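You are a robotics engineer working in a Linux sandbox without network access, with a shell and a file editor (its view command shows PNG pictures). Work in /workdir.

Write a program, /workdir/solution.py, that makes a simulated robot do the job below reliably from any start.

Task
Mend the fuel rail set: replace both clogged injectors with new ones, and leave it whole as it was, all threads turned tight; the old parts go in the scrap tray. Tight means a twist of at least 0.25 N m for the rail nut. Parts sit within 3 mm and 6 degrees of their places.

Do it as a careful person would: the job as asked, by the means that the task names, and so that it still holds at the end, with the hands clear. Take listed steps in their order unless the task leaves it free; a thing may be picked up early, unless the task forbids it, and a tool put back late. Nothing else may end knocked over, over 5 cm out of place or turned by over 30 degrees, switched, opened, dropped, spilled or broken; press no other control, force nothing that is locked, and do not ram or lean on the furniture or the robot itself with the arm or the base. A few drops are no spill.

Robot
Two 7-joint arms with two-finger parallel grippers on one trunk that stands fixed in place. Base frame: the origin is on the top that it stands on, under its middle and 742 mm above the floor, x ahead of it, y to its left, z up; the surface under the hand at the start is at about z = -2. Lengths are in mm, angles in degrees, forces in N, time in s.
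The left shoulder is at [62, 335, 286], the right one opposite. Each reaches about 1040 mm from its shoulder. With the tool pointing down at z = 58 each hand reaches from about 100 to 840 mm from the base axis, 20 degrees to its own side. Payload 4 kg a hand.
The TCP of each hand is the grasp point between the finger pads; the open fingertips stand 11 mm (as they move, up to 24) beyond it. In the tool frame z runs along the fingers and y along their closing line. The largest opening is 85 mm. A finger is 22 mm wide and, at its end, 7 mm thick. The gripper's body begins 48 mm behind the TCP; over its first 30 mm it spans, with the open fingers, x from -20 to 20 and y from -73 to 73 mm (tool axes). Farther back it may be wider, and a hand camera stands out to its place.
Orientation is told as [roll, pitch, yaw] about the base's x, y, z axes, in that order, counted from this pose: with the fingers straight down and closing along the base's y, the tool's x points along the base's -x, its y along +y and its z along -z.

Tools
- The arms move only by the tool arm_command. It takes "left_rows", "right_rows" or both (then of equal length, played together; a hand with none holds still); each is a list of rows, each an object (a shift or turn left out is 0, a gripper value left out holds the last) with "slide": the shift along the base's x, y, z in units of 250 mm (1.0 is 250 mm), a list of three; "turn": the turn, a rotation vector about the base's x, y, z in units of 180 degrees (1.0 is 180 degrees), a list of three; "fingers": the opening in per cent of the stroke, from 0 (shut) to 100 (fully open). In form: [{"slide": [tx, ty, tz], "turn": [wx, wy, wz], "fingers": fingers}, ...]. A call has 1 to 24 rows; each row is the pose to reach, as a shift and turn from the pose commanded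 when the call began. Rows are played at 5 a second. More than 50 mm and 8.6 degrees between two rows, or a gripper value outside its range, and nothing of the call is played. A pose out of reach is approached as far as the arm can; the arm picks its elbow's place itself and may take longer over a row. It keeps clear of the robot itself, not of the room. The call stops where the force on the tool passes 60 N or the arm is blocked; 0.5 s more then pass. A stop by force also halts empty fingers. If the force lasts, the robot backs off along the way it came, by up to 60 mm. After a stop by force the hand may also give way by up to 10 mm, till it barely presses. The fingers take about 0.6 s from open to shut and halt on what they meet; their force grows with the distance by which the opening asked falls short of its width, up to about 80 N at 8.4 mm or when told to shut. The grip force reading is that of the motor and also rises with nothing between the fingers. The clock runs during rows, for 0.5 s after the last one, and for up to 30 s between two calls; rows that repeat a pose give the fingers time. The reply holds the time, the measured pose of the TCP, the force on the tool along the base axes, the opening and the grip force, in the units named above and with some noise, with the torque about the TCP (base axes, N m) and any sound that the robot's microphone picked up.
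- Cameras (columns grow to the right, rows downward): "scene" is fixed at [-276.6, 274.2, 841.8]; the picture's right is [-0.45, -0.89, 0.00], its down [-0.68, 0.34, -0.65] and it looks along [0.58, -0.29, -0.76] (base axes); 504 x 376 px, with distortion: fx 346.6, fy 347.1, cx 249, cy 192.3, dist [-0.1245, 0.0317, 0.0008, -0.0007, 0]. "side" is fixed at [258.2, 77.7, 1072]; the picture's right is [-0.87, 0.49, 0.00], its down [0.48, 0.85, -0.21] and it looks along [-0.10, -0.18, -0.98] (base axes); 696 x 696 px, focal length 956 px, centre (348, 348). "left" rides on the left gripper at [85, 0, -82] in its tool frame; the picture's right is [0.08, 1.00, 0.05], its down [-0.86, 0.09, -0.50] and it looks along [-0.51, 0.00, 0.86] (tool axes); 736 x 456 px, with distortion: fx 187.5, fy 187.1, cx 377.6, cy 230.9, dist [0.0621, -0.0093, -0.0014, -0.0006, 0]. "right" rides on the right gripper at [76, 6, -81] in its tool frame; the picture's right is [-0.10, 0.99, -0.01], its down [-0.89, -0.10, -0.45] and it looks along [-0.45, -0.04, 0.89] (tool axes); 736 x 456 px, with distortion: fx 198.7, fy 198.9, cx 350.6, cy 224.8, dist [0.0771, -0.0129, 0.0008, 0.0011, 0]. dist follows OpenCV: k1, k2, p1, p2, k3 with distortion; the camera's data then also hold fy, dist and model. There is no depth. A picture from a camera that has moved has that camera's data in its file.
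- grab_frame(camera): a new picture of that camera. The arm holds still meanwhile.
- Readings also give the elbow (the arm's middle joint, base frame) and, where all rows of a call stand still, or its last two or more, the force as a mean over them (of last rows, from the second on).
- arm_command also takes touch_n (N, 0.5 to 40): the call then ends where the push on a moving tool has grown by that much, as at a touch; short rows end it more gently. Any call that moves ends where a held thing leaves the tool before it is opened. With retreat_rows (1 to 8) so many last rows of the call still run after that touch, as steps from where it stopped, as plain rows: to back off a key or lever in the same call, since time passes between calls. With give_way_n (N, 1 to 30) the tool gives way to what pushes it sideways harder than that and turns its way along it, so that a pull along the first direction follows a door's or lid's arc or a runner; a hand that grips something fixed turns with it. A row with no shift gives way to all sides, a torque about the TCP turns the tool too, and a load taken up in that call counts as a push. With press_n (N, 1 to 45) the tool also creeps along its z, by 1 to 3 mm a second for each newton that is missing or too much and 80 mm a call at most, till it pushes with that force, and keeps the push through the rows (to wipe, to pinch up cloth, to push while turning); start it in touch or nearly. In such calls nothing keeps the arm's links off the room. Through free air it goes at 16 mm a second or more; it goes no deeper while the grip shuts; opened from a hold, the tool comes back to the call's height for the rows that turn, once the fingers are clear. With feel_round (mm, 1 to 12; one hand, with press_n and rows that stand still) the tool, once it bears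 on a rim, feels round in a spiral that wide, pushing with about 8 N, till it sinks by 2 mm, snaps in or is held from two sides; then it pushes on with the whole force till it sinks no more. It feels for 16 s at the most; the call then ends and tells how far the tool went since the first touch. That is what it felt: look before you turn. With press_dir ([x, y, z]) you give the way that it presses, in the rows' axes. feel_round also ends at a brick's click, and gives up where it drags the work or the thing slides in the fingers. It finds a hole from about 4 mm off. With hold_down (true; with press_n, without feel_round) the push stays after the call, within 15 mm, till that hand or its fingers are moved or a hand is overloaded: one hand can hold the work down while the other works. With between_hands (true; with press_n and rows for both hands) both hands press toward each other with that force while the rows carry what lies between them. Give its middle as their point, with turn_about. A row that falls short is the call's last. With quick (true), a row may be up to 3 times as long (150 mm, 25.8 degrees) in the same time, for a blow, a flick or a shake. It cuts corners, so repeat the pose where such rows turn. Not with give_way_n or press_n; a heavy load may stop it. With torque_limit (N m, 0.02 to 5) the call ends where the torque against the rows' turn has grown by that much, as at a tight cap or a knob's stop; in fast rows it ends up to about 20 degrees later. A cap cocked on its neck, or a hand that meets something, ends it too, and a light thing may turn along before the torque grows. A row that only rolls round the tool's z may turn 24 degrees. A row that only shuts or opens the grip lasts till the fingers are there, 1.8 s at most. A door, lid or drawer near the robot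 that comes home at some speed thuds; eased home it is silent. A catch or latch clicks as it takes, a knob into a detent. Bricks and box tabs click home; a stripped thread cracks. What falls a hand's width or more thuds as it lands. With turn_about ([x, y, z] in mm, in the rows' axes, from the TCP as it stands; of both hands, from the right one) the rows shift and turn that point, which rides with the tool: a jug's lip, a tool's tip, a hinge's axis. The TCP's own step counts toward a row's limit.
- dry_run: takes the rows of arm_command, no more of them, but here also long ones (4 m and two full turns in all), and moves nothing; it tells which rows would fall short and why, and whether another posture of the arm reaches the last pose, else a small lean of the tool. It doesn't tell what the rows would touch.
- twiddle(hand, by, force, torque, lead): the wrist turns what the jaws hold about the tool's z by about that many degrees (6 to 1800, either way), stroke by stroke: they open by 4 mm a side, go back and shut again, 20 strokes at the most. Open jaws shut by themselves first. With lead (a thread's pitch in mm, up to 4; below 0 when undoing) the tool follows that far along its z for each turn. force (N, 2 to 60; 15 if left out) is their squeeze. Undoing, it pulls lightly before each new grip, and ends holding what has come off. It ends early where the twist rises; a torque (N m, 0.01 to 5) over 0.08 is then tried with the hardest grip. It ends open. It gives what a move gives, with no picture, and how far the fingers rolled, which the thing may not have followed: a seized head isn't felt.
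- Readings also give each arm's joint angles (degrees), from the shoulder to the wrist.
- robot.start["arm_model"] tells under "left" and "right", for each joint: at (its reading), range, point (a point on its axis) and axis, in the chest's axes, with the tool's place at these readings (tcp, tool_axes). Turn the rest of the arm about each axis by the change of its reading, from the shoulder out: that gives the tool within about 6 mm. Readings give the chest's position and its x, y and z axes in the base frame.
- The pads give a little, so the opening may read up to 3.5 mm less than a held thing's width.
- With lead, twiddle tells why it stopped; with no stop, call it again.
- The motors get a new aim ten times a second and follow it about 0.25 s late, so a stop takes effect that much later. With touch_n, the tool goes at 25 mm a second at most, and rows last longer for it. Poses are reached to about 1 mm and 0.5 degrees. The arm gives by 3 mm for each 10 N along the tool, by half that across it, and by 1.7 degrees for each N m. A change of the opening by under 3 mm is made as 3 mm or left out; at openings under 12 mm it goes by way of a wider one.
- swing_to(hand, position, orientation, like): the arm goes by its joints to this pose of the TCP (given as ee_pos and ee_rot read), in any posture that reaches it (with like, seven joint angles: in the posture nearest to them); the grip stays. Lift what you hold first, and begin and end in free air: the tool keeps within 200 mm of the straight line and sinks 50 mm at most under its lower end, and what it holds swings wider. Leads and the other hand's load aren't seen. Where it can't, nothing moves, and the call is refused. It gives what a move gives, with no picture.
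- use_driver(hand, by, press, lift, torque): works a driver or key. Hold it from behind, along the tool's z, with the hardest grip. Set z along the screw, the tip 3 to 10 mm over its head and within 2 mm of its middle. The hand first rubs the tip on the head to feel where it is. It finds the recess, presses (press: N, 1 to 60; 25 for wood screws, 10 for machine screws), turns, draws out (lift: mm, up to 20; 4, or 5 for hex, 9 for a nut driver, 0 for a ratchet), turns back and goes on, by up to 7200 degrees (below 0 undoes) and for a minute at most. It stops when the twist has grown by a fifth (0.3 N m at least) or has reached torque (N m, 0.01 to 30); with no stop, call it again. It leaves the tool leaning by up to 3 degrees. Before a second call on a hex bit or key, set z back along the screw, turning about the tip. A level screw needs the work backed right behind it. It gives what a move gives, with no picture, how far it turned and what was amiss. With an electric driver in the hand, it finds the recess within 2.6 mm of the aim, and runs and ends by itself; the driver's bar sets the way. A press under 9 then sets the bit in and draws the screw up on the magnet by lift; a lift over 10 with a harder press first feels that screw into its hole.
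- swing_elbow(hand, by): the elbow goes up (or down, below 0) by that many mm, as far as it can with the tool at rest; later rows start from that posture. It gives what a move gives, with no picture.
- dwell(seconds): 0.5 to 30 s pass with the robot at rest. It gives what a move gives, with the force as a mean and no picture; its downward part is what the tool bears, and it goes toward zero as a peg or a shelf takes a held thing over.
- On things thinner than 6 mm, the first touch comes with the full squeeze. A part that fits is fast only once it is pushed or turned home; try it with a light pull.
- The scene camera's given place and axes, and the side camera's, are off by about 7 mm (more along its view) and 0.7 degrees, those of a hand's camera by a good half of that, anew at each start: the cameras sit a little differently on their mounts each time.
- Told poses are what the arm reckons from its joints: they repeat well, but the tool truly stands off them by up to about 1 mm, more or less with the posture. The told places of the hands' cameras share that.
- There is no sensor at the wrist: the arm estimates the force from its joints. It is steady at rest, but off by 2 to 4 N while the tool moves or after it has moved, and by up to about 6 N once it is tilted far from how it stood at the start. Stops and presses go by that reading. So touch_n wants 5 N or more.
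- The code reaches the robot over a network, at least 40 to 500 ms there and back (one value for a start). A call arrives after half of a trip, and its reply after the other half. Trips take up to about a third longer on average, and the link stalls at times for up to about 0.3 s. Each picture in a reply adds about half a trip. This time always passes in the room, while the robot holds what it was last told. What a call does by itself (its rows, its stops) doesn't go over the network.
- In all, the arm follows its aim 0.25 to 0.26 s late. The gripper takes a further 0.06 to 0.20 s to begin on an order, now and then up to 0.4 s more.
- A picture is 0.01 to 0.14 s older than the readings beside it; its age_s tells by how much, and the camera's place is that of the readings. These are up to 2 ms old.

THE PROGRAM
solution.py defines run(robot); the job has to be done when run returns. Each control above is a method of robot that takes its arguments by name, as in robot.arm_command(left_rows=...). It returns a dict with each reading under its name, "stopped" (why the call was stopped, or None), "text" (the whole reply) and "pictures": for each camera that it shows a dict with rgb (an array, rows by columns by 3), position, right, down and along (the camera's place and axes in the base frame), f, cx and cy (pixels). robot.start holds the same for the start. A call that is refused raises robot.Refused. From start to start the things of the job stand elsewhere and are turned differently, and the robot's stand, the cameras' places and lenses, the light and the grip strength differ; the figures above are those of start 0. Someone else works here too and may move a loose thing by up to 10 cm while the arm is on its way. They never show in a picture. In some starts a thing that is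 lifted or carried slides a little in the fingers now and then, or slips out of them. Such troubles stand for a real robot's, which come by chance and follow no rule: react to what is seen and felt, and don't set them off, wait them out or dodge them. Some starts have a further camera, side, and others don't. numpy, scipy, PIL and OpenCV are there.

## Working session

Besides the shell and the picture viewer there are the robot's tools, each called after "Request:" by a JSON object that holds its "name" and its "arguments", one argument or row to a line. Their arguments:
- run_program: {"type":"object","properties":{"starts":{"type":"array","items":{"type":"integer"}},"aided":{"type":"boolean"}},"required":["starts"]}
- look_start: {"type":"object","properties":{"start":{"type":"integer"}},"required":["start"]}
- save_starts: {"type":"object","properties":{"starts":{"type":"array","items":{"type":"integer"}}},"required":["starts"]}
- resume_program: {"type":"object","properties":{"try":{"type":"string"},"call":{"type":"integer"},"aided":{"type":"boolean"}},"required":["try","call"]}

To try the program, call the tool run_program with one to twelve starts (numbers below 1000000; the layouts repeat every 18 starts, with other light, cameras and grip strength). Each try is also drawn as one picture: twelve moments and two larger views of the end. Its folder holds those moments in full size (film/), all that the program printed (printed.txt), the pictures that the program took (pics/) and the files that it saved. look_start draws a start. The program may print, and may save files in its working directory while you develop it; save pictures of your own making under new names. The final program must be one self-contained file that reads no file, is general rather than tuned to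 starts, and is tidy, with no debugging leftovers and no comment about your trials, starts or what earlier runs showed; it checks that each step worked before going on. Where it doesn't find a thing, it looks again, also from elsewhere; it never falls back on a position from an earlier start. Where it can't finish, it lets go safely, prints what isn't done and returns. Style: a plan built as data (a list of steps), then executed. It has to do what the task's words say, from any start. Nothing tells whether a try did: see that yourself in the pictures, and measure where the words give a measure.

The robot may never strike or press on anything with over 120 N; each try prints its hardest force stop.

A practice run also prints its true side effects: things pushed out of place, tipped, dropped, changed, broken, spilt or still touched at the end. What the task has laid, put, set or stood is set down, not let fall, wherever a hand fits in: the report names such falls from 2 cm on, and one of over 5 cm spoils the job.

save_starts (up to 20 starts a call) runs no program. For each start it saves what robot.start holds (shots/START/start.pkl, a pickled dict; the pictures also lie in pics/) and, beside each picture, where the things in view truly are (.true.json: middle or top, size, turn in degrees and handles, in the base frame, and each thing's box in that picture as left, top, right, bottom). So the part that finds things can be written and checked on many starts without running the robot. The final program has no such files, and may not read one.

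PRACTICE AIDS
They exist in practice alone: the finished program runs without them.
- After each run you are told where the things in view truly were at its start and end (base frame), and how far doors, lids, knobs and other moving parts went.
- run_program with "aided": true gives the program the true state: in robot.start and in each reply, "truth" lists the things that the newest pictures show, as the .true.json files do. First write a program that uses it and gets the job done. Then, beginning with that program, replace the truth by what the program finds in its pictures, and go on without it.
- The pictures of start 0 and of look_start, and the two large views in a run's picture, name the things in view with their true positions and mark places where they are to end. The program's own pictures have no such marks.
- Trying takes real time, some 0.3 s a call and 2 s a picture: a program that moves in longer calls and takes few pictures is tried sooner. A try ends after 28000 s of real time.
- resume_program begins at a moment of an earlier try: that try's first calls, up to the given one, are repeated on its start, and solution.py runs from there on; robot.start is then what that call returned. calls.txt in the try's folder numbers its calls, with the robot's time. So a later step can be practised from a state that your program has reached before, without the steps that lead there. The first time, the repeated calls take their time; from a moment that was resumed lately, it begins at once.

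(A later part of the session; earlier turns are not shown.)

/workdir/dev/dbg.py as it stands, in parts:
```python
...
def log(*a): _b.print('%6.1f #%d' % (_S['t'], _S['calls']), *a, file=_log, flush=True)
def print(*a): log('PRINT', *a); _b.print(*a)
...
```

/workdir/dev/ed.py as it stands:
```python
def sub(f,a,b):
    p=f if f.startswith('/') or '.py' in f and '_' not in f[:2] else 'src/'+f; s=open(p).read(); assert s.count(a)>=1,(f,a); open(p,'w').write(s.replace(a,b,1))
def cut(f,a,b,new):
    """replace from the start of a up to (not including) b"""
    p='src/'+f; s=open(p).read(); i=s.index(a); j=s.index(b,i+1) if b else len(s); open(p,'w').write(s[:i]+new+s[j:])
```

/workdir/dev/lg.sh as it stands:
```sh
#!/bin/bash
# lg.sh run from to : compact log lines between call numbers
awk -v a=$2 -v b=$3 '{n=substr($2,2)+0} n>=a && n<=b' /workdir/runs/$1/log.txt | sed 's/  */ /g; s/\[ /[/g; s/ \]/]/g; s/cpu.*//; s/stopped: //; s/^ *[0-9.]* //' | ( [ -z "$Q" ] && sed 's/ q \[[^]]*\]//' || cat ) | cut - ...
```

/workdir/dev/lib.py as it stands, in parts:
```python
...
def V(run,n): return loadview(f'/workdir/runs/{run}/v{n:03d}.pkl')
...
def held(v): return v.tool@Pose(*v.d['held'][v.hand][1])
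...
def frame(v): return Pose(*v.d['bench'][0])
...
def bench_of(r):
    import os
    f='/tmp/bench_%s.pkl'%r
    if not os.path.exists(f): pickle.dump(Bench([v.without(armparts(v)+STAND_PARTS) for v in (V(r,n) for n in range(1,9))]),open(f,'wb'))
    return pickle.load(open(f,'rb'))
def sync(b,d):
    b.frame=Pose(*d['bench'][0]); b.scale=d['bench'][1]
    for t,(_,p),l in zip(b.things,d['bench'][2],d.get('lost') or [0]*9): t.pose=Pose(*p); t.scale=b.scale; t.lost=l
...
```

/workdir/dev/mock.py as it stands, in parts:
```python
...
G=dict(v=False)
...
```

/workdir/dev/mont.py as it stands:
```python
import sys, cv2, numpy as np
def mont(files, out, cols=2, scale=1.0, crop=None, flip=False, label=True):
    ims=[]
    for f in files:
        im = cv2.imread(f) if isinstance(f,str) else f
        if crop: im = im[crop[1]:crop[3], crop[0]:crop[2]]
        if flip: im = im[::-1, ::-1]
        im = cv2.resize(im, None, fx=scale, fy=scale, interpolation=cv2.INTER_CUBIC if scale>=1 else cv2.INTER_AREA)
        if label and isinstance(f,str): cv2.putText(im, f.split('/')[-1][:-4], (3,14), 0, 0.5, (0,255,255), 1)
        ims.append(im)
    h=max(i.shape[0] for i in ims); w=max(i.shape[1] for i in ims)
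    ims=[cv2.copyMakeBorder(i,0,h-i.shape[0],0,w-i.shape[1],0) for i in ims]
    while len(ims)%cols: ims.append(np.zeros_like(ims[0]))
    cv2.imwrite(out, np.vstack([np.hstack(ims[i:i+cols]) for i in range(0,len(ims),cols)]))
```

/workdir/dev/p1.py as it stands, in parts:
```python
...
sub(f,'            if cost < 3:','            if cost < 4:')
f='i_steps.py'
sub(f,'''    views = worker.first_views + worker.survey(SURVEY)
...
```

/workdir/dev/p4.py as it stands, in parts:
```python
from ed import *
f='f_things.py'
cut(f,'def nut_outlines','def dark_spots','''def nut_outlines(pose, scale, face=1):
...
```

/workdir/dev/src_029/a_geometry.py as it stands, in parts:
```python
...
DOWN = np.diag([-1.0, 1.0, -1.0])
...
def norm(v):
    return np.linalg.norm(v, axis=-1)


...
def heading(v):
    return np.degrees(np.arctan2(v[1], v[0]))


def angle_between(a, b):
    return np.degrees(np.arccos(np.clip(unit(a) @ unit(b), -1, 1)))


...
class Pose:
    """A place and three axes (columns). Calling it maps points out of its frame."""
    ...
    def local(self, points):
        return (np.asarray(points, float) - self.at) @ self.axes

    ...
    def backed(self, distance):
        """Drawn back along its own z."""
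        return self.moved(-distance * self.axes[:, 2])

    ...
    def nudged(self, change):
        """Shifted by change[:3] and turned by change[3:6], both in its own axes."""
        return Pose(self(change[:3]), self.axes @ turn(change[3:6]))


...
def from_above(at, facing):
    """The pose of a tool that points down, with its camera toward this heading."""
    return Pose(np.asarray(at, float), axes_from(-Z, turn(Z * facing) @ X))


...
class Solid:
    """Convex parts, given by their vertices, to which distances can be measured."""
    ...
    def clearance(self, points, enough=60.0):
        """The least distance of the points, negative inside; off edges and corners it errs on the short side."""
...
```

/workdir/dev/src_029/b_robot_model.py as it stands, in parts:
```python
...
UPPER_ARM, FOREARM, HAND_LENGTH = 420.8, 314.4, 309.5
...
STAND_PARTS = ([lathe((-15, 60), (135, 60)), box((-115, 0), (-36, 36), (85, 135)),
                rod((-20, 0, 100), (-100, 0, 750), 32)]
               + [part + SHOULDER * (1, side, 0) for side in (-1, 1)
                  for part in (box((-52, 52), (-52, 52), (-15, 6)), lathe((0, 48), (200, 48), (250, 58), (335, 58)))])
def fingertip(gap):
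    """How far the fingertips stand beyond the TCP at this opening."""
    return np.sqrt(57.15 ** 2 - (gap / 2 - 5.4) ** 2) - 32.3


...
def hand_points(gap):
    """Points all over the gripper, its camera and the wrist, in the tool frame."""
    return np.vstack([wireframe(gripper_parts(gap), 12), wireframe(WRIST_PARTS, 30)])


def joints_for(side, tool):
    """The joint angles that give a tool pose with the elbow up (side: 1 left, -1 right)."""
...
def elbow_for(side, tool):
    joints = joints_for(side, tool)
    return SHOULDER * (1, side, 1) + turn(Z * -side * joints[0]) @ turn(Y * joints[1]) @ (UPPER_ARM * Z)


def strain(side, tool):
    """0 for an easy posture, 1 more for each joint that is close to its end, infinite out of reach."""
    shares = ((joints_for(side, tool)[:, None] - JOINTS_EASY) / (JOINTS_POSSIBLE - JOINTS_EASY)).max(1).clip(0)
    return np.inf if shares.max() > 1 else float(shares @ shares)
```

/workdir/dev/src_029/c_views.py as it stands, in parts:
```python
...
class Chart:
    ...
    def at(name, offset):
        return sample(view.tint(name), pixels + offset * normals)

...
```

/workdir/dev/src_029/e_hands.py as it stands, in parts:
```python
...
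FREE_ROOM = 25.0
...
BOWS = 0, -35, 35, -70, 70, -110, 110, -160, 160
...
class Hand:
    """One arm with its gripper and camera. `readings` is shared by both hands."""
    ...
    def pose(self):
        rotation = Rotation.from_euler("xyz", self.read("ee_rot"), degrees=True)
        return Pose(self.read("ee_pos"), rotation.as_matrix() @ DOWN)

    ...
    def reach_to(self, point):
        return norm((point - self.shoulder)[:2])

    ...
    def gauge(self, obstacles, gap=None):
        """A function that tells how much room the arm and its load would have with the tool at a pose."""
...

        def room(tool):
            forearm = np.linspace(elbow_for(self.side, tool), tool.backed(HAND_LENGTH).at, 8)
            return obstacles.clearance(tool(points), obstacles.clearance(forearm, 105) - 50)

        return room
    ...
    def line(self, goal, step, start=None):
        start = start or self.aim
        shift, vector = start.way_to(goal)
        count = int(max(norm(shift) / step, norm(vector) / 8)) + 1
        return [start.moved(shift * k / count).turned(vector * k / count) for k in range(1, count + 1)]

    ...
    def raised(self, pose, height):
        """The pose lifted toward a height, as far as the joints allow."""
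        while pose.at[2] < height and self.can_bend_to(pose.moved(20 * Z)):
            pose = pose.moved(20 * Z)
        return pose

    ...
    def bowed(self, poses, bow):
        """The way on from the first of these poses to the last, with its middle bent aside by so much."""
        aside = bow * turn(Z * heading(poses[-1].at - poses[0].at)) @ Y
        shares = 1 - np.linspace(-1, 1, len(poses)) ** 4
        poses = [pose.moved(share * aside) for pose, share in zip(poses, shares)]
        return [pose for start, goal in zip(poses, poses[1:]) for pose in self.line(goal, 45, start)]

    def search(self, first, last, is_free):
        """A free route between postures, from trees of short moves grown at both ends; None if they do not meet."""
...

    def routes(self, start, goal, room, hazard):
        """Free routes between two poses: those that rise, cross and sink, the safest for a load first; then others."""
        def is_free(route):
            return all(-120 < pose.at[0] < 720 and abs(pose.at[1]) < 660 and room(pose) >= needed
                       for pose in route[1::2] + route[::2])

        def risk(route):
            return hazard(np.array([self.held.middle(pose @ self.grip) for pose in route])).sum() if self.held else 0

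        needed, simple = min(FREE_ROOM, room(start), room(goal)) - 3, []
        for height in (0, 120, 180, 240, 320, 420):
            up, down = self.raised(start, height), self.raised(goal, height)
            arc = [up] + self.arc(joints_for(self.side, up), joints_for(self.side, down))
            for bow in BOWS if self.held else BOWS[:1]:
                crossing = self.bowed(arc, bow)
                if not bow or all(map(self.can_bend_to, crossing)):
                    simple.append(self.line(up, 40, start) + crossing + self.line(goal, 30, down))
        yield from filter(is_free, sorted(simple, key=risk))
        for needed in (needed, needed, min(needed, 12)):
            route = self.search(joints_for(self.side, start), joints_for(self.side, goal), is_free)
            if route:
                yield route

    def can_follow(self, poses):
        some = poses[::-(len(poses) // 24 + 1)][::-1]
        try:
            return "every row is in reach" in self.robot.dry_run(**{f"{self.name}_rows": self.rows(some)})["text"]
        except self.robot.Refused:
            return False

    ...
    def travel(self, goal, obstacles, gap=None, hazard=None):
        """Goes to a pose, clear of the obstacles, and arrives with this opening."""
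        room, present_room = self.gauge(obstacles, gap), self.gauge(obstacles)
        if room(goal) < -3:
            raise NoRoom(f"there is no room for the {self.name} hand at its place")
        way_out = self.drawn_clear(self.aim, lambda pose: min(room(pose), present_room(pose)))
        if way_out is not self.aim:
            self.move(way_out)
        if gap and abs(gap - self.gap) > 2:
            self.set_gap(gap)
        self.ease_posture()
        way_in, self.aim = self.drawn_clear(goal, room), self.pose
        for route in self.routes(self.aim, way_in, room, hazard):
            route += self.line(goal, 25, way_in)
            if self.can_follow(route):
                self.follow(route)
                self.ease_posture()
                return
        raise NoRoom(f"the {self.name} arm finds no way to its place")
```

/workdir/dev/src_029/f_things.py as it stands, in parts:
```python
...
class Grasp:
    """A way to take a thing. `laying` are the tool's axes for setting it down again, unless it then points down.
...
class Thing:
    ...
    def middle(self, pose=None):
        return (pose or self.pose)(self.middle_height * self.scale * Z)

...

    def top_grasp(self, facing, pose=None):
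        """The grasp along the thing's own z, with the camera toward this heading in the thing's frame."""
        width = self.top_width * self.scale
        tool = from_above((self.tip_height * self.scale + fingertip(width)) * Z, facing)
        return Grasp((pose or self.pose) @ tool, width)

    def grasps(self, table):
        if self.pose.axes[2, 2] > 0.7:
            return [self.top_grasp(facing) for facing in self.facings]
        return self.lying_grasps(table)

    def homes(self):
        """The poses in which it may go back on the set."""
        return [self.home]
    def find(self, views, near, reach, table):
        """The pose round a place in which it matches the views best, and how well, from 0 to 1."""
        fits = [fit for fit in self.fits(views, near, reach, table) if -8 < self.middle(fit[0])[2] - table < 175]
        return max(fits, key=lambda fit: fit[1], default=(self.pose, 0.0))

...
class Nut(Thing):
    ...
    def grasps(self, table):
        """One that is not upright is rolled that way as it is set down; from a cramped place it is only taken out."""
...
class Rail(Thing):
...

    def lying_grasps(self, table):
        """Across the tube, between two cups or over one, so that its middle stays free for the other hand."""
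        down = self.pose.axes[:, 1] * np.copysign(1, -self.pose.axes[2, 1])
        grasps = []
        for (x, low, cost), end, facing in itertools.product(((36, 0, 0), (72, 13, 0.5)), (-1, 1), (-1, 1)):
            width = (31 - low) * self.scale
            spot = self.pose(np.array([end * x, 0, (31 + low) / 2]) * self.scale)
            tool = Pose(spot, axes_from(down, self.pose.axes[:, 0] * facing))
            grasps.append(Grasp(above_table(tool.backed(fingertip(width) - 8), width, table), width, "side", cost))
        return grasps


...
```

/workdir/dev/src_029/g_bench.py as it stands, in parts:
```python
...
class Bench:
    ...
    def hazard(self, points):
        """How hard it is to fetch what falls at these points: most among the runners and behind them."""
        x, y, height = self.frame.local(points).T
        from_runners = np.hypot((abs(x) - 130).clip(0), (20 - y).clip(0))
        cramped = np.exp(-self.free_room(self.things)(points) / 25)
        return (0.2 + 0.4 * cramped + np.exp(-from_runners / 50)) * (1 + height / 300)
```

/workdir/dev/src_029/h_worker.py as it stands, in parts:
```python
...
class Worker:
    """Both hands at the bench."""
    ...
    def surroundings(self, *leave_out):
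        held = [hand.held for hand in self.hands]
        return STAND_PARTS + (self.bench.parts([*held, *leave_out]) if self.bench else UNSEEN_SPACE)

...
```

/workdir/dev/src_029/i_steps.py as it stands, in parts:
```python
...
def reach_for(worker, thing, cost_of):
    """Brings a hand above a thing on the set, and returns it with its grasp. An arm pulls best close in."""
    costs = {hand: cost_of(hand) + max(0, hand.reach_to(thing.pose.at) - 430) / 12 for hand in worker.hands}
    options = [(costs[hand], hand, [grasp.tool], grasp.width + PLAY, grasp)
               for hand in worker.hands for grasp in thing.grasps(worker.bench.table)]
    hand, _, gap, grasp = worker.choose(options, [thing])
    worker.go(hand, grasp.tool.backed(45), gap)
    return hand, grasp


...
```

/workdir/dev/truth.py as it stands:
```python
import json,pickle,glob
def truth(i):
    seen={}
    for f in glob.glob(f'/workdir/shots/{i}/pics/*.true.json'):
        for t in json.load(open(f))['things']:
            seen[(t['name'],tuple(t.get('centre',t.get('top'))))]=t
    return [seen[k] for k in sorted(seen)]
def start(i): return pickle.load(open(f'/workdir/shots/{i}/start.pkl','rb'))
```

```bash
cd /workdir/dev; cat > t43.py <<'E'
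from lib import *
r='029_start91'; b=bench_of(r); v=V(r,12); sync(b,v.d)
print('frame',b.frame.at,heading(b.frame.axes[:,0]),b.scale)
class Rb:
    class Refused(Exception): pass
    start=None
    def dry_run(s,**k): return dict(text='every row is in reach')
from truth import start
rb=Rb(); rb.start=start(91%18); w=Worker(rb); w.bench=b; w.hands[0].readings.update(v.d['readings'])
for h in w.hands: h.aim=h.pose
h=w.hands[1]; nut=min(b.nuts,key=lambda n:norm(n.pose.at-h.pose.at)); h.held=nut; h.grip=Pose(*v.d['held']['right'][1]); h.grasp=Grasp(h.pose,24)
h.readings['right_ee_pos']=[196.3,232.8,175.8]; h.aim=h.pose
def follow(s,poses):
    for k,p in enumerate(poses): print(k+1,p.at,Rotation.from_matrix(p.axes@DOWN).as_euler('xyz',degrees=True),joints_for(-1,p).round(),'local',b.frame.local(s.held.middle(p@s.grip)),'room',s.gauge(Solid(w.surroundings()))(p))
    raise SystemExit
Hand.follow=follow; Hand.ease_posture=lambda s:0
w.travel(h,Pose(np.array([445.5,-200,37.]),Rotation.from_euler('xyz',[0,0,-63.8],degrees=True).as_matrix()@DOWN))
E
python3 t43.py; ls ../runs/029_start91/film
```

```text
frame [215.15  81.06 -11.58] -83.16747703521845 0.952121980199523
1 [196.3 232.8 175.8] [ -0.1   0.1 -63.8] [76. 43.  0. 68. -0. 69. 40.] local [-152.93   -0.71  167.64] room 6.754593023045132
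2 [202.31 199.51 165.7 ] [ -0.09   0.1  -63.81] [75. 39.  0. 77. -0. 64. 41.] local [-119.16    1.31  157.54] room 16.662486338525213
3 [217.77 169.81 155.71] [ -0.07   0.09 -63.81] [72. 37.  0. 83. -0. 60. 44.] local [-87.83  13.13 147.55] room 15.667433086589028
4 [239.09 141.87 145.83] [ -0.06   0.09 -63.81] [69. 35.  0. 88. -0. 56. 47.] local [-57.56  30.98 137.67] room 8.251613976607644
5 [263.35 114.2  136.08] [ -0.05   0.08 -63.82] [65. 34.  0. 93. -0. 53. 51.] local [-27.2   51.77 127.92] room 14.281069921633218
6 [288.13  85.73 126.48] [ -0.04   0.08 -63.82] [61. 33.  0. 96. -0. 50. 55.] local [  4.02  73.   118.32] room 24.048579843173457
7 [311.67  55.77 117.07] [ -0.03   0.07 -63.82] [ 57.  33.   0. 100.  -0.  48.  59.] local [ 36.57  92.81 108.91] room 39.87286788107126
8 [332.86  23.9  107.85] [ -0.02   0.06 -63.82] [ 52.  32.   0. 103.  -0.  45.  64.] local [ 70.74 110.06  99.69] room 30.653703177550724
9 [351.09  -9.77  98.87] [ -0.01   0.05 -63.82] [ 48.  32.   0. 106.  -0.  42.  69.] local [106.34 124.16  90.71] room 18.820375323916835
10 [366.46 -44.86  90.16] [ -0.01   0.04 -63.82] [ 43.  32.   0. 109.  -0.  39.  73.] local [143.01 135.25  82.  ] room 11.127484746717812
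11 [379.64 -80.58  81.74] [ -0.     0.03 -63.82] [ 38.  31.   0. 112.  -0.  36.  78.] local [180.04 144.09  73.58] room 39.59141065421758
12 [ 391.91 -115.71   73.67] [  0.     0.02 -63.81] [ 33.  32.   0. 115.  -0.  34.  83.] local [216.39 152.09  65.51] room 55.0
13 [ 405.18 -148.72   65.98] [  0.     0.01 -63.81] [ 28.  32.   0. 116.  -0.  32.  89.] local [250.74 161.34  57.82] room 55.0
14 [ 421.99 -177.63   58.73] [  0.     0.01 -63.81] [ 23.  33.   0. 116.  -0.  31.  93.] local [281.45 174.59  50.57] room 53.418497422042776
15 [ 445.5 -200.    52. ] [  0.    0.  -63.8] [ 19.  35.   0. 113.   0.  32.  98.] local [306.46 195.28  43.84] room 47.04784748608989
16 [ 445.5 -200.    52. ] [  0.    0.  -63.8] [ 19.  35.   0. 113.  -0.  32.  98.] local [306.46 195.28  43.84] room 47.04784748608989
17 [ 445.5 -200.    37. ] [  0.    0.  -63.8] [ 19.  37.   0. 114.  -0.  29.  98.] local [306.46 195.28  28.84] room 47.04784748608989
00_0s.png
01_47s.png
02_118s.png
03_176s.png
04_247s.png
05_354s.png
06_546s.png
07_752s.png
08_928s.png
09_1090s.png
10_1342s.png
11_1553s.png
```

```bash
cd /workdir/dev; sed -i 's/^w.travel(h.*/nut.taker=h; nut.mounted=False; w.park(h,[h])/' t43.py; python3 t43.py
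```

```text
frame [215.15  81.06 -11.58] -83.16747703521845 0.952121980199523
1 [196.3 232.8 175.8] [ -0.1   0.1 -63.8] [76. 43.  0. 68. -0. 69. 40.] local [-152.93   -0.71  167.64] room 6.754593023045132
2 [189.89 208.93 172.16] [ -0.09   0.1  -63.8 ] [76. 39.  0. 75. -0. 66. 40.] local [-130.     -9.92  164.  ] room 6.802106184631458
3 [183.47 185.07 168.52] [ -0.09   0.1  -63.8 ] [76. 37.  0. 81. -0. 62. 40.] local [-107.07  -19.12  160.36] room 15.346870814079608
4 [184.84 146.02 161.27] [ -0.08   0.1  -63.81] [75. 33.  0. 90. -0. 57. 41.] local [-68.13 -22.41 153.11] room 21.226331144005144
5 [196.69 113.12 154.07] [ -0.06   0.1  -63.81] [73. 30.  0. 96. -0. 54. 43.] local [-34.06 -14.54 145.91] room 14.021969961708933
6 [215.82  84.18 146.9 ] [ -0.05   0.09 -63.81] [ 69.  28.   0. 101.  -0.  51.  47.] local [ -3.05   1.   138.74] room -1.2338670506013045
7 [239.45  57.37 139.78] [ -0.04   0.09 -63.81] [ 65.  27.   0. 105.  -0.  48.  51.] local [ 26.39  21.28 131.62] room 2.1571412755816226
8 [265.29  31.23 132.7 ] [ -0.03   0.08 -63.81] [ 60.  27.   0. 107.  -0.  46.  56.] local [ 55.42  43.84 124.54] room 6.348120846993851
9 [291.55   4.66 125.67] [ -0.03   0.08 -63.81] [ 55.  27.   0. 109.  -0.  44.  61.] local [ 84.92  66.74 117.51] room 29.25496713097135
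10 [316.9  -23.12 118.68] [ -0.02   0.07 -63.81] [ 50.  27.   0. 111.  -0.  42.  66.] local [115.52  88.61 110.52] room 31.774072157405868
11 [340.47 -52.47 111.75] [ -0.01   0.06 -63.81] [ 45.  27.   0. 113.  -0.  40.  72.] local [147.47 108.53 103.59] room 31.69733475364707
12 [361.89 -83.42 104.88] [ -0.01   0.06 -63.81] [ 39.  27.   0. 114.  -0.  39.  77.] local [180.75 126.12  96.72] room 40.29126716686575
13 [ 381.3  -115.68   98.06] [ -0.     0.05 -63.81] [ 34.  28.   0. 115.  -0.  37.  83.] local [215.08 141.55  89.9 ] room 54.99749544361822
14 [ 399.24 -148.53   91.31] [  0.     0.04 -63.81] [ 28.  28.   0. 116.  -0.  36.  88.] local [249.84 155.46  83.15] room 55.0
15 [ 416.8  -180.92   84.63] [  0.     0.03 -63.81] [ 23.  29.   0. 116.  -0.  35.  94.] local [284.1  169.04  76.47] room 55.0
16 [ 435.53 -211.52   78.01] [  0.     0.03 -63.81] [ 17.  31.   0. 115.  -0.  34.  99.] local [316.7  184.    69.84] room 55.0
17 [ 457.45 -238.5    71.46] [  0.     0.02 -63.81] [ 13.  33.   0. 112.  -0.  35. 103.] local [346.1  202.56  63.3 ] room 55.0
18 [ 485.09 -259.78   64.99] [  0.     0.01 -63.81] [  9.  36.   0. 108.  -0.  36. 107.] local [370.52 227.47  56.83] room 55.0
19 [ 521.44 -272.9    58.6 ] [  0.     0.01 -63.8 ] [  7.  39.   0. 102.  -0.  39. 109.] local [387.88 262.01  50.44] room 53.998962257962546
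20 [ 545.72 -273.95   55.45] [  0.    0.  -63.8] [  7.  42.   0.  97.  -0.  42. 110.] local [391.81 285.99  47.29] room 52.98492677825749
21 [ 570.  -275.    52.3] [ -0.    0.  -63.8] [  6.  44.   0.  92.  -0.  44. 110.] local [395.74 309.97  44.14] room 55.0
22 [ 570.  -275.    52.3] [ -0.    0.  -63.8] [  6.  44.   0.  92.  -0.  44. 110.] local [395.74 309.97  44.14] room 55.0
23 [ 570.  -275.    37.3] [ -0.    0.  -63.8] [  6.  46.   0.  92.  -0.  42. 110.] local [395.74 309.97  29.14] room 55.0
```

```bash
cd /workdir/dev; sed -n 140,200p src/a_geometry.py; grep -n "clearance\|gauge" src/*.py
```

```text
    """Points along the edges and face diagonals of convex parts."""
    points = []
    for part in parts:
        edges = {edge for face in ConvexHull(part).simplices for edge in itertools.combinations(sorted(face), 2)}
        points += [part] + [np.linspace(part[a], part[b], int(norm(part[a] - part[b]) / spacing) + 2)[1:-1]
                            for a, b in edges]
    return np.vstack(points)


class Solid:
    """Convex parts, given by their vertices, to which distances can be measured."""

    def __init__(self, parts):
        self.parts = list(parts)
        self.faces = [np.unique(ConvexHull(part).equations.round(5), axis=0) for part in self.parts]
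        self.lows, self.highs = (np.array([bound(part, axis=0) for part in self.parts]) for bound in (np.min, np.max))

    def clearance(self, points, enough=60.0):
        """The least distance of the points, negative inside; off edges and corners it errs on the short side."""
        points = np.ascontiguousarray(points.T)
        apart = np.maximum(self.lows - points.max(1), points.min(1) - self.highs).max(1)
        for k in np.argsort(apart):
            if apart[k] >= enough:
                break
            outside = np.maximum(self.lows[k, :, None] - points, points - self.highs[k, :, None]).max(0)
            near = outside < enough
            beyond = (self.faces[k][:, :3] @ points[:, near] + self.faces[k][:, 3:]).max(0)
            enough = np.maximum(beyond, outside[near]).min(initial=enough)
        return float(enough)
src/a_geometry.py:157:    def clearance(self, points, enough=60.0):
src/e_hands.py:83:    def gauge(self, obstacles, gap=None):
src/e_hands.py:90:            return obstacles.clearance(tool(points), obstacles.clearance(forearm, 105) - 50)
src/e_hands.py:355:        room, present_room = self.gauge(obstacles, gap), self.gauge(obstacles)
src/h_worker.py:33:            if GIVING_HAND.clearance(thing.top_grasp(facing, grip).tool(hand_points(OPEN / 2)), 12) >= 12}
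src/h_worker.py:78:        gauge = functools.cache(lambda hand, gap: hand.gauge(solids[hand], gap))
src/h_worker.py:89:            return min(map(gauge(hand, gap), poses)) if lowest > self.bench.table + 10 else -np.inf
src/h_worker.py:128:                    cost += 3 * (blockers.clearance(np.linspace(place + 12 * Z, eye, 30)) < 2)
src/h_worker.py:292:        room = {hand: hand.gauge(Solid(self.surroundings()), OPEN / 2) for hand in self.hands}
```

```bash
cd /workdir/dev; cat > p6.py <<'E'
from ed import *
cut('a_geometry.py','class Solid:','    def clearance','''class Solid:
    """Convex parts, given by their vertices and grown by margins, to which distances can be measured."""

    def __init__(self, parts, margins=0.0):
        self.parts = list(parts)
        margins = np.broadcast_to(margins, len(self.parts))[:, None]
        self.faces = [np.unique(ConvexHull(part).equations.round(5), axis=0) - margin * (0, 0, 0, 1)
                      for part, margin in zip(self.parts, margins)]
        self.lows = np.array([part.min(0) for part in self.parts]) - margins
        self.highs = np.array([part.max(0) for part in self.parts]) + margins

''')
sub('e_hands.py','''        def room(tool):
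            forearm = np.linspace(elbow_for(self.side, tool), tool.backed(HAND_LENGTH).at, 8)
            return obstacles.clearance(tool(points), obstacles.clearance(forearm, 105) - 50)
''','''        def room(tool, solid=obstacles):
            forearm = np.linspace(elbow_for(self.side, tool), tool.backed(HAND_LENGTH).at, 8)
            return solid.clearance(tool(points), solid.clearance(forearm, 105) - 50)
''')
cut('e_hands.py','    def routes(','    def can_follow','''    def plain_routes(self, start, goal):
        """Routes between two poses that rise, cross and sink, the lowest first; for a load also ones that bow aside."""
        for height in (0, 120, 180, 240, 320, 420):
            up, down = self.raised(start, height), self.raised(goal, height)
            arc = [up] + self.arc(joints_for(self.side, up), joints_for(self.side, down))
            for bow in BOWS if self.held else BOWS[:1]:
                crossing = self.bowed(arc, bow)
                if not bow or all(map(self.can_bend_to, crossing)):
                    yield self.line(up, 40, start) + crossing + self.line(goal, 30, down)

    def routes(self, start, goal, room, parts, hazard):
        """Free routes between two poses, the safest first. They come close only to parts that are close at an end."""
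        def is_free(route):
            return all(-120 < pose.at[0] < 720 and abs(pose.at[1]) < 660 and room(pose, kept_clear) >= 0
                       for pose in route[1::2] + route[::2])

        def risk(route):
            return hazard(np.array([self.held.middle(pose @ self.grip) for pose in route])).sum() if self.held else 0

        plain = sorted(self.plain_routes(start, goal), key=risk)
        solids = (Solid([part]) for part in parts)
        at_ends = np.array([min(FREE_ROOM, room(start, solid), room(goal, solid)) for solid in solids])
        for slack in (3, 13, 19):
            kept_clear = Solid(parts, np.maximum(at_ends - slack, min(at_ends.min() - 3, 12)))
            yield from filter(is_free, plain)
            yield from filter(None, [self.search(joints_for(self.side, start), joints_for(self.side, goal), is_free)])

''')
sub('e_hands.py','self.routes(self.aim, way_in, room, hazard)','self.routes(self.aim, way_in, room, obstacles.parts, hazard)')
cut('f_things.py','    def top_grasp(','    def grasps(self, table):\n        if self.pose.axes[2, 2] > 0.7','''    def top_grasp(self, facing, pose=None, lean=0):
        """The grasp along the thing's own z, or leaning off it, with the camera toward this heading in its frame."""
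        width = self.top_width * self.scale
        tips = from_above((self.tip_height * self.scale + abs(lean) / 12) * Z, facing).nudged((0, 0, 0, 0, lean, 0))
        tool = (pose or self.pose) @ tips.backed(fingertip(width))
        return Grasp(tool, width, cost=abs(lean) / 6, laying=tool.axes if lean else None)

''')
sub('f_things.py','''    def lying_grasps(self, table):
        """Across the nozzle end''','''    def grasps(self, table):
        """A seated one may also be taken at a lean, which lets an arm get at it from close by."""
        leans = (-9, 9) if self.mounted else ()
        return super().grasps(table) + [self.top_grasp(facing, lean=lean) for facing in self.facings for lean in leans]

    def lying_grasps(self, table):
        """Across the nozzle end''')
sub('i_steps.py','options = [(costs[hand], hand, [grasp.tool]','options = [(costs[hand] + grasp.cost, hand, [grasp.tool]')
E
python3 p6.py; python3 t43.py; cat >> mock_extra.py <<'E'
_rf=reach_for
def reach_for(w,t,c):
    h,g=_rf(w,t,c)
    if t.name=='injector': G['r'].notes.append('P%s%d/%d'%(h.name[0],h.reach_to(t.pose.at),round(angle_between(g.tool.axes[:,2],-Z))))
    return h,g
E
time bash mall.sh 0 36
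```

```text
frame [215.15  81.06 -11.58] -83.16747703521845 0.952121980199523
1 [196.3 232.8 195.8] [ -0.1   0.1 -63.8] [76. 42.  0. 66. -0. 72. 40.] local [-152.93   -0.71  187.64] room 6.706184842219628
2 [189.49 207.19 195.77] [ -0.09   0.1  -63.8 ] [76. 38.  0. 73. -0. 69. 40.] local [-128.32  -10.52  187.61] room 7.0543906774246405
3 [182.68 181.59 195.74] [ -0.09   0.1  -63.8 ] [76. 35.  0. 79. -0. 66. 40.] local [-103.7   -20.32  187.58] room 17.586762871573853
4 [184.7  140.12 195.66] [ -0.08   0.1  -63.8 ] [75. 30.  0. 88. -0. 62. 41.] local [-62.29 -23.25 187.5 ] room 50.12955008313362
5 [198.03 105.4  195.56] [ -0.06   0.1  -63.8 ] [72. 26.  0. 94. -0. 60. 44.] local [-26.23 -14.14 187.4 ] room 41.71115395771801
6 [218.96  74.88 195.45] [ -0.05   0.09 -63.8 ] [68. 24.  0. 98. -0. 58. 48.] local [  6.56   3.02 187.29] room 41.60050155859403
7 [244.32  46.5  195.32] [ -0.04   0.09 -63.8 ] [ 64.  22.   0. 101.  -0.  57.  52.] local [ 37.76  24.82 187.16] room 41.48474584832462
8 [271.58  18.6  195.18] [ -0.03   0.09 -63.8 ] [ 59.  20.   0. 103.  -0.  56.  58.] local [ 68.7   48.57 187.02] room 55.0
9 [298.79 -10.01 195.01] [ -0.02   0.08 -63.8 ] [ 53.  19.   0. 105.  -0.  56.  63.] local [100.34  72.2  186.85] room 48.92973392858809
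10 [324.6  -40.04 194.83] [ -0.02   0.07 -63.8 ] [ 48.  19.   0. 106.  -0.  55.  69.] local [133.23  94.25 186.67] room 55.0
11 [348.29 -71.82 194.63] [ -0.01   0.07 -63.8 ] [ 42.  18.   0. 107.  -0.  55.  74.] local [167.61 113.99 186.47] room 55.0
12 [ 369.68 -105.16  194.41] [ -0.     0.06 -63.8 ] [ 36.  18.   0. 108.  -0.  54.  80.] local [203.25 131.26 186.25] room 55.0
13 [ 389.24 -139.46  194.17] [ -0.     0.05 -63.8 ] [ 30.  17.   0. 108.  -0.  54.  86.] local [239.64 146.61 186.01] room 55.0
14 [ 408.03 -173.67  193.91] [  0.     0.04 -63.8 ] [ 24.  17.   0. 108.  -0.  54.  92.] local [275.85 161.2  185.75] room 55.0
15 [ 427.72 -206.27  193.63] [  0.     0.03 -63.8 ] [ 19.  18.   0. 107.  -0.  55.  98.] local [310.56 176.88 185.47] room 55.0
16 [ 450.59 -235.34  193.33] [  0.01   0.02 -63.8 ] [ 14.  20.   0. 105.  -0.  55. 103.] local [342.15 196.12 185.17] room 55.0
17 [ 479.49 -258.43  193.01] [  0.     0.02 -63.8 ] [ 10.  23.   0. 100.  -0.  57. 107.] local [368.52 222.07 184.85] room 55.0
18 [ 517.93 -272.77  192.67] [  0.     0.01 -63.8 ] [  7.  27.   0.  93.  -0.  60. 109.] local [387.33 258.54 184.51] room 55.0
19 [ 543.97 -273.89  192.49] [  0.    0.  -63.8] [  7.  30.   0.  88.  -0.  62. 110.] local [391.54 284.25 184.32] room 55.0
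20 [ 570.  -275.   192.3] [ -0.    0.  -63.8] [  6.  33.   0.  83.  -0.  64. 110.] local [395.74 309.97 184.14] room 55.0
21 [ 570.  -275.   164.3] [ -0.    0.  -63.8] [  6.  35.   0.  85.  -0.  60. 110.] local [395.74 309.97 156.14] room 55.0
22 [ 570.  -275.   136.3] [ -0.    0.  -63.8] [  6.  37.   0.  87.  -0.  56. 110.] local [395.74 309.97 128.14] room 55.0
23 [ 570.  -275.   108.3] [ -0.    0.  -63.8] [  6.  39.   0.  89.  -0.  52. 110.] local [395.74 309.97 100.14] room 55.0
24 [ 570.  -275.    80.3] [ -0.    0.  -63.8] [  6.  42.   0.  90.  -0.  48. 110.] local [395.74 309.97  72.14] room 55.0
25 [ 570.  -275.    52.3] [ -0.    0.  -63.8] [  6.  44.   0.  92.  -0.  44. 110.] local [395.74 309.97  44.14] room 55.0
26 [ 570.  -275.    37.3] [ -0.    0.  -63.8] [  6.  46.   0.  92.  -0.  42. 110.] local [395.74 309.97  29.14] room 55.0
0 ok sim 1176 cpu 28 Pl427/0 Tl40 S33/0s Pr281/0 Tr40 S68/4s S45/1s r:side r25 r:side r4
1 ok sim 1163 cpu 23 Pl204/9 Tl40 Pl322/0 Tl40 l:side r14 S21/0s r:side r4
2 ok sim 1144 cpu 22 ELBOW ELBOW ELBOW Pl343/0 Tl40 Pl389/0 Tl40 l:side r8 l:side r20 S26/0s
3 ok sim 1151 cpu 23 Pl242/0 Tl40 Pl364/0 Tl40 l:side r26 r:side r22 S33/0s
4 ok sim 1193 cpu 23 Pl218/0 Tl40 Pl404/0 Tl40 r:side r22 r:side r5 S24/0s S20/0s
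5 ok sim 1183 cpu 24 Pl262/0 Tl40 Pl404/0 Tl40 S36/0s r:side r31 l:side r9
6 ok sim 1178 cpu 24 Pl251/0 Tl52 Pl306/0 Tl40 S33/0s r:side r6 r:side r26
7 ok sim 1256 cpu 27 Pl265/0 Tl40 Pl384/0 Tl40 S30/0s r:awkward r13 l:side r18 S29/0s S36/0s r:side r32
8 ok sim 1172 cpu 23 Pr318/0 Tr40 Pr280/0 Tr40 r:side r3 r:side r55
9 ok sim 1229 cpu 25 ELBOW ELBOW ELBOW Pl218/9 Tl40 Pl304/0 Tl40 S32/0s r:awkward r21 l:side r9 l:side r28 S31/0s
10 ok sim 1179 cpu 22 Pr289/0 Tr40 Pr237/0 Tr40 l:side r14 r:side r9
11 ok sim 1152 cpu 22 Pl339/0 Tl40 Pr283/0 Tr52 r:side r30 l:side r6
12 ok sim 1175 cpu 22 Pl335/0 Tl40 Pr351/0 Tr40 r:side r34 S35/0s r:side r25
13 ok sim 1144 cpu 20 Pl315/0 Tl40 S40/0s Pl423/0 Tl40 S32/0s r:side r11
14 ok sim 1165 cpu 22 Pr364/0 Tr52 Pr328/0 Tr52 S44/0s S37/0s r:side r1 S22/0s r:side r6 S23/0s S23/0s
15 ok sim 1162 cpu 22 Pr392/0 Tr52 Pr305/0 Tr40 r:side r31 r:side r36
16 ok sim 1156 cpu 22 Pl259/0 Tl40 Pr430/0 Tr40 l:side r7 r:side r4 S21/0s
17 ok sim 1204 cpu 23 Pl393/0 Tl40 S35/0s Pr222/0 Tr40 l:side r3 r:side r24 S31/0s S30/0s
18 ok sim 1151 cpu 23 Pl362/0 Tl40 Pl427/0 Tl40 S33/0s r:side r5 r:side r29
19 ok sim 1155 cpu 22 Pl260/0 Tl40 Pl385/0 Tl40 l:side r15 l:side r42
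20 ok sim 1175 cpu 23 ELBOW ELBOW ELBOW Pl305/0 Tl40 Pl343/0 Tl40 l:side r7 l:side r21
21 ok sim 1183 cpu 24 Pl242/0 Tl40 Pr380/0 Tr40 r:side r8 S34/0s r:side r4
22 ok sim 1186 cpu 24 Pl278/0 Tl40 Pl340/0 Tl40 r:side r17 S39/1s r:side r10 S24/0s S28/0s
23 ok sim 1154 cpu 23 Pl262/0 Tl40 Pl351/0 Tl40 l:side r41 S35/0s r:side r24
24 ok sim 1181 cpu 24 S20/0s S14/0s Pl306/0 Tl52 Pr370/0 Tr40 r:side r16 l:side r40 S12/0s
25 ok sim 1184 cpu 24 Pl265/0 Tl40 Pl323/0 Tl40 S19/0s r:side r9 r:side r21
26 ok sim 1152 cpu 23 Pr364/0 Tr40 Pr318/0 Tr40 l:side r-0 r:side r23
27 ok sim 1169 cpu 22 ELBOW ELBOW ELBOW Pl218/9 Tl40 Pl304/0 Tl40 l:side r38 S37/0s r:side r25 S26/0s S24/0s
28 ok sim 1160 cpu 22 Pr346/0 Tr40 Pr237/0 Tr40 r:side r18 l:side r5
29 ok sim 1163 cpu 23 Pl339/0 Tl40 Pr334/0 Tr52 S31/0s S7/0s r:side r22 S38/0s r:side r44
30 ok sim 1185 cpu 23 Pl295/0 Tl40 Pr351/0 Tr40 S29/0s r:side r15 r:side r4
31 ok sim 1162 cpu 23 Pl315/0 Tl40 S40/0s Pl423/0 Tl40 S36/0s r:side r28 S25/0s r:side r-0
32 ok sim 1205 cpu 46 Pr364/0 Tr52 Pr306/0 Tr52 SNone/5s SNone/5s S55/2s SNone/5s S59/4s S28/0s r:awkward r14 S48/1s r:side r13 l:side r6 S23/0s S23/0s
33 ok sim 1153 cpu 22 Pr392/0 Tr52 Pr343/0 Tr40 r:side r32 r:side r6
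34 ok sim 1170 cpu 23 Pl259/0 Tl40 Pr358/0 Tr40 l:side r23 S36/0s r:side r4
35 ok sim 1214 cpu 23 Pl328/0 Tl40 S35/0s Pr325/0 Tr40 S27/0s l:side r31 r:side r32
real	7m16.928s
user	14m8.135s
sys	0m0.930s
```

```bash
cd /workdir/dev; W=200 Q=1 ./lg.sh 029_start94 375 392; cat > t44.py <<'E'
from lib import *
import re,glob
rows=[]
bases={s:Solid([p for p in STAND_PARTS[3:] if p[:,1].mean()*s>0]) for s in (1,-1)}; mast=Solid(STAND_PARTS[:3])
for f in sorted(glob.glob('../runs/02[1-9]_start*/log.txt')):
    for l in open(f):
        m=re.match(r'\s*[\d.]+ #(\d+)\s+([LR]) (\S+) \[([^\]]*)\] \[([^\]]*)\] g ([\d.]+)',l)
        if not m: continue
        s=1 if m[2]=='L' else -1; P=Pose(np.array(m[4].split(),float),Rotation.from_euler('xyz',np.array(m[5].split(),float),degrees=True).as_matrix()@DOWN); g=float(m[6])
        if P.at[0]>280 and 'out of reach' not in l: continue
        pts=P(hand_points(round(g))); c=[bases[-s].clearance(pts),bases[s].clearance(pts),mast.clearance(pts)]
        if min(c)<16 or 'out of reach' in l: rows.append((f.split('/')[2],m[1],m[2],P.at.round(),m[5],np.round(c),l[l.find('(row'):].strip()[:60] if 'out of reach' in l else ''))
last=None
for r in rows:
    if r[-1] or last is None or r[0]!=last[0] or norm(r[3]-last[3])>15 or abs(r[5]-last[5]).max()>30 and min(r[5])<5: print(*r); last=r
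E
python3 t44.py | cut -c1-170 | head -70; grep -h "would meet" ../runs/02[1-9]_start*/log.txt -l
```

```text
#376 L follow<travel<travel [370.6 540.1 379.8] [0.1 0. -119.8] g 85.3 F [1 0 2] T -0.05 q [-30 8 5 84 -1 88 -25]
#377 R set_gap<travel<travel [369.9 -539.8 379.] [0.2 0.1 120.2] g 23.5 F [1 1 0] T -0.01 q [10 10 54 86 -8 88 -16]
#379 R follow<travel<travel [464.3 -71.5 249.7] [6.2 -1.8 -79.7] g 23.5 F [3 2 1] T -0.06 q [41 22 9 90 1 63 67]
#380 R follow<travel<travel [19.7 207.2 65.8] [-0.2 -11.4 66.5] g 23.5 F [0 0 1] T 0.12 q [84 44 -22 96 36 38 119]
#381 R follow<travel<travel [19.5 207.3 66.4] [-0.1 -11.4 66.5] g 23.5 F [0 1 1] T 0.14 q [84 44 -22 96 36 38 119]
#382 view 49 right look<look<pick_up
#382 SEE injector fit match 0.85 [38. 241.1 7.] yaw -20.7 tilt 89.1 
#382 SEE injector fit match 0.85 [38.9 243.4 4.] yaw -17.7 tilt 88.8 
#383 R follow<move<settle [19.9 212.4 46.4] [-0.2 -11.9 65.5] g 23.5 F [1 1 2] T 0.04 q [85 46 -20 96 38 36 116]
#384 R follow<move<settle [18.6 211.6 45.8] [0.1 -12.6 64.9] g 23.5 F [1 1 0] T -0.01 q [86 45 -20 97 39 34 115]
#385 R shift<feel<close_on [20.7 215.4 26.3] [0.1 -12.6 64.9] g 23.5 F [1 2 0] T 0.01 q [86 48 -18 97 40 32 114]
#386 R set_gap<close_on<pick_up [20.7 215.4 26.2] [0.1 -12.6 64.9] g 18.4 F [1 2 0] T 0.01 q [86 48 -18 97 40 32 114]
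#387 R shift<lift<pick_up [20.4 215.2 56.3] [0.1 -12.6 64.9] g 18.4 F [2 0 1] T 0.02 q [85 45 -21 96 38 36 116]
#389 R follow<travel<travel [135.8 -11.1 99.1] [-2.2 -9.9 -93.7] g 18.4 F [0 2 0] T 0.16 q [86 28 13 116 -9 47 19]
#390 R follow<travel<travel [130.6 -52.8 48.1] [0. -13. -114.8] g 18.4 F [2 2 0] T 0.16 q [84 34 15 124 -15 38 8]
#391 R shift<feel<park [130.9 -52. 25.6] [0. -13. -114.8] g 18.4 F [1 1 1] T 0.14 q [84 37 14 124 -18 34 10] stopped in row 15 (right hand): the force on the tool changed by as much as was asked; the 
#392 R shift<feel<park [130.8 -52. 25.6] [0. -13. -114.8] g 18.4 F [2 1 0] T 0.11 q [84 37 14 124 -18 34 10] stopped in row 4 (right hand): the force on the tool changed by as much as was asked; the c
021_start36 21 R [ 280. -130.  380.]   0.1   0.1 105.1 [60. 60. 60.] 
021_start36 156 R [ 261. -173.  199.]   0.1   0.1 -11.1 [60. 60. 60.] 
021_start36 371 R [ 53. 201.  66.]   0.2   0.8 165.5 [10. 60. 60.] 
021_start36 373 R [ 53. 201.  45.]  -0.1   1.5 164.5 [10. 60. 60.] 
021_start36 374 R [ 53. 201.  25.]  -0.1   1.5 164.5 [11. 60. 60.] 
021_start36 376 R [ 54. 201.  56.]  -0.1   1.5 164.5 [11. 60. 60.] 
021_start36 453 L [421. 450.  80.]   -0.1   -0.1 -120.1 [60. 60. 60.] 
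021_start36 478 L [210. 124. 207.] -0.3 -0.1  0.2 [60. 60. 60.] 
021_start36 541 L [210. 125. 179.]  0.  -0.2 -3.8 [60. 60. 60.] 
021_start37 4 L [394. 237. 346.]  0.  -0.1  0.  [60. 60. 60.] 
021_start37 34 R [198. 236. 171.]  -0.1   0.  -63.7 [ 8. 60. 60.] 
021_start37 44 R [198. 232. 146.]   0.   -0.1 -64.  [ 8. 60. 60.] 
021_start37 110 R [198. 233. 176.]  -0.3   0.  -63.8 [ 8. 60. 60.] 
021_start37 190 R [231. -66. 191.] 0.1 0.  7.  [60. 60. 60.] 
021_start37 265 L [ 234. -182.  126.]  0.1 24.9 80.4 [60. 60. 60.] 
021_start37 285 L [139. 154.  59.]   8.9  12.9 -24.4 [60. 60. 60.] 
021_start37 360 L [311. 346. 117.]  0.   0.1 60.2 [60. 60. 60.] 
021_start37 473 R [199. 232. 200.]   0.    0.2 140.1 [60. 60. 60.] 
021_start37 481 R [199. 233. 179.]   0.2  -0.2 -63.6 [ 8. 60. 60.] 
021_start37 487 R [198. 233. 150.]   0.2  -0.2 -63.7 [ 7. 60. 60.] 
021_start37 555 R [198. 233. 170.]   0.1   0.1 -63.8 [ 9. 60. 60.] 
021_start37 656 R [231. -67. 281.]  0.4  0.  37.3 [60. 60. 60.] 
021_start37 668 R [231. -67. 311.]  0.4  0.  37.3 [60. 60. 60.] 
021_start37 681 R [231. -67. 341.]  0.4  0.  37.3 [60. 60. 60.] 
021_start37 695 R [231. -68. 372.]  0.4 -0.1 37.3 [60. 60. 60.] 
021_start37 707 R [231. -68. 402.]  0.4 -0.1 37.3 [60. 60. 60.] 
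021_start37 719 R [232. -68. 432.]  0.4 -0.1 37.3 [60. 60. 60.] 
021_start38 83 L [545. 450.  49.]  -0.1   0.  -71.5 [60. 60. 60.] 
021_start38 151 R [243. -55. 192.] 0.  0.  6.4 [60. 60. 60.] 
021_start38 316 L [130.  24. 391.]  -9.   35.1 109.9 [60. 60. 60.] 
021_start38 396 L [310. 234. 203.] -0.1  0.  39.8 [60. 60. 60.] 
021_start38 460 L [311. 233. 222.]  -0.2   0.1 -52.8 [60. 60. 60.] 
021_start38 474 L [311. 232. 251.]  -0.2   0.2 -52.8 [60. 60. 60.] 
021_start38 488 L [311. 233. 281.]  -0.2   0.2 -52.8 [60. 60. 60.] 
021_start38 502 L [311. 233. 311.]  -0.2   0.2 -52.8 [60. 60. 60.] 
021_start38 516 L [312. 232. 341.]  -0.2   0.1 -52.8 [60. 60. 60.] 
021_start38 530 L [312. 232. 371.]  -0.2   0.2 -52.8 [60. 60. 60.] 
021_start38 544 L [312. 233. 401.]  -0.2   0.2 -52.8 [60. 60. 60.] 
021_start38 558 L [312. 232. 432.]  -0.2   0.2 -52.8 [60. 60. 60.] 
021_start39 157 R [306. -85. 209.] -0.1  0.  -5.  [60. 60. 60.] 
021_start39 227 L [ 359. -172.  127.]   30.6  -27.2 -164.5 [60. 60. 60.] 
021_start39 248 L [171.  36.  23.]   0.  -12.5  53.7 [60. 60. 15.] 
021_start39 499 R [ 596. -150.   77.]  -0.2  -0.1 119.9 [60. 60. 60.] 
021_start39 525 R [306. -86. 218.]  -0.2   0.  100.  [60. 60. 60.] 
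021_start39 585 R [306. -84. 190.]  0.1 -0.1 95.  [60. 60. 60.] 
021_start40 5 L [384. 252. 357.] 0. 0. 0. [60. 60. 60.] 
021_start40 9 L [280. 130. 380.]    0.     0.  -105.1 [60. 60. 60.] 
021_start40 93 R [194. 208. 194.]  0.1  0.  26.1 [59. 60. 60.] 
021_start40 151 R [242. -80. 194.] -0.3  0.1  4.1 [60. 60. 60.] 
021_start40 296 R [ 95. 234.  85.]  -9.4 -14.   66.1 [14. 60. 50.] 
021_start40 297 R [ 99. 237.  67.]  -9.4 -14.   66.1 [13. 60. 55.] 
021_start40 304 R [115. 236.  30.]   -9.4   12.6 -119.1 [15. 60. 60.] 
021_start40 306 R [115. 236.  59.]   -9.4   12.6 -119.1 [15. 60. 60.] 
021_start40 410 R [194. 210. 202.]  -0.3  -0.3 140.2 [60. 60. 60.] 
021_start40 484 R [193. 208. 174.]   0.3   0.  -18.9 [12. 60. 60.] 
021_start40 490 R [194. 209. 147.]   0.1   0.3 -18.7 [13. 60. 60.] 
021_start40 522 R [195. 208. 180.]  -0.1  -0.3 -43.1 [ 9. 60. 60.] 
021_start40 629 R [242. -81. 283.]  0.1  0.  34.2 [60. 60. 60.] 
021_start40 641 R [242. -81. 313.]  0.1  0.  34.2 [60. 60. 60.] 
021_start40 655 R [242. -81. 343.]  0.1  0.1 34.2 [60. 60. 60.] 
021_start40 669 R [242. -81. 373.]  0.1  0.1 34.2 [60. 60. 60.] 
021_start40 681 R [243. -81. 403.]  0.1  0.1 34.2 [60. 60. 60.] 
021_start40 695 R [242. -81. 433.]  0.1  0.1 34.1 [60. 60. 60.] 
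021_start43 100 L [235. 185. 192.]   0.1   0.2 -89.4 [60. 60. 60.] 
021_start43 144 L [470. 525.  45.]   -0.1   -0.1 -120.1 [60. 60. 60.] 
021_start45 165 R [222. -36. 192.]  0.  -0.2 11.1 [60. 60. 60.] 
021_start45 183 L [235. 112. 163.]  0.  -0.1 84.9 [60. 60. 60.] 
021_start45 251 L [ 192. -182.  142.] 0.  0.1 0.1 [59. 60. 60.] 
021_start45 707 L [247. 259. 191.]   0.    0.5 139.1 [60. 60. 60.] 
021_start45 752 R [248. 260. 171.]  -0.1  -0.1 122.3 [60. 60. 60.] 
../runs/021_start37/log.txt
../runs/021_start40/log.txt
../runs/025_start59/log.txt
../runs/026_start76/log.txt
../runs/029_start94/log.txtTraceback (most recent call last):
  File "/workdir/dev/t44.py", line 15, in <module>
    if r[-1] or last is None or r[0]!=last[0] or norm(r[3]-last[3])>15 or abs(r[5]-last[5]).max()>30 and min(r[5])<5: print(*r); last=r
                                                                                                                      ~~~~~^^^^
BrokenPipeError: [Errno 32] Broken pipe
```

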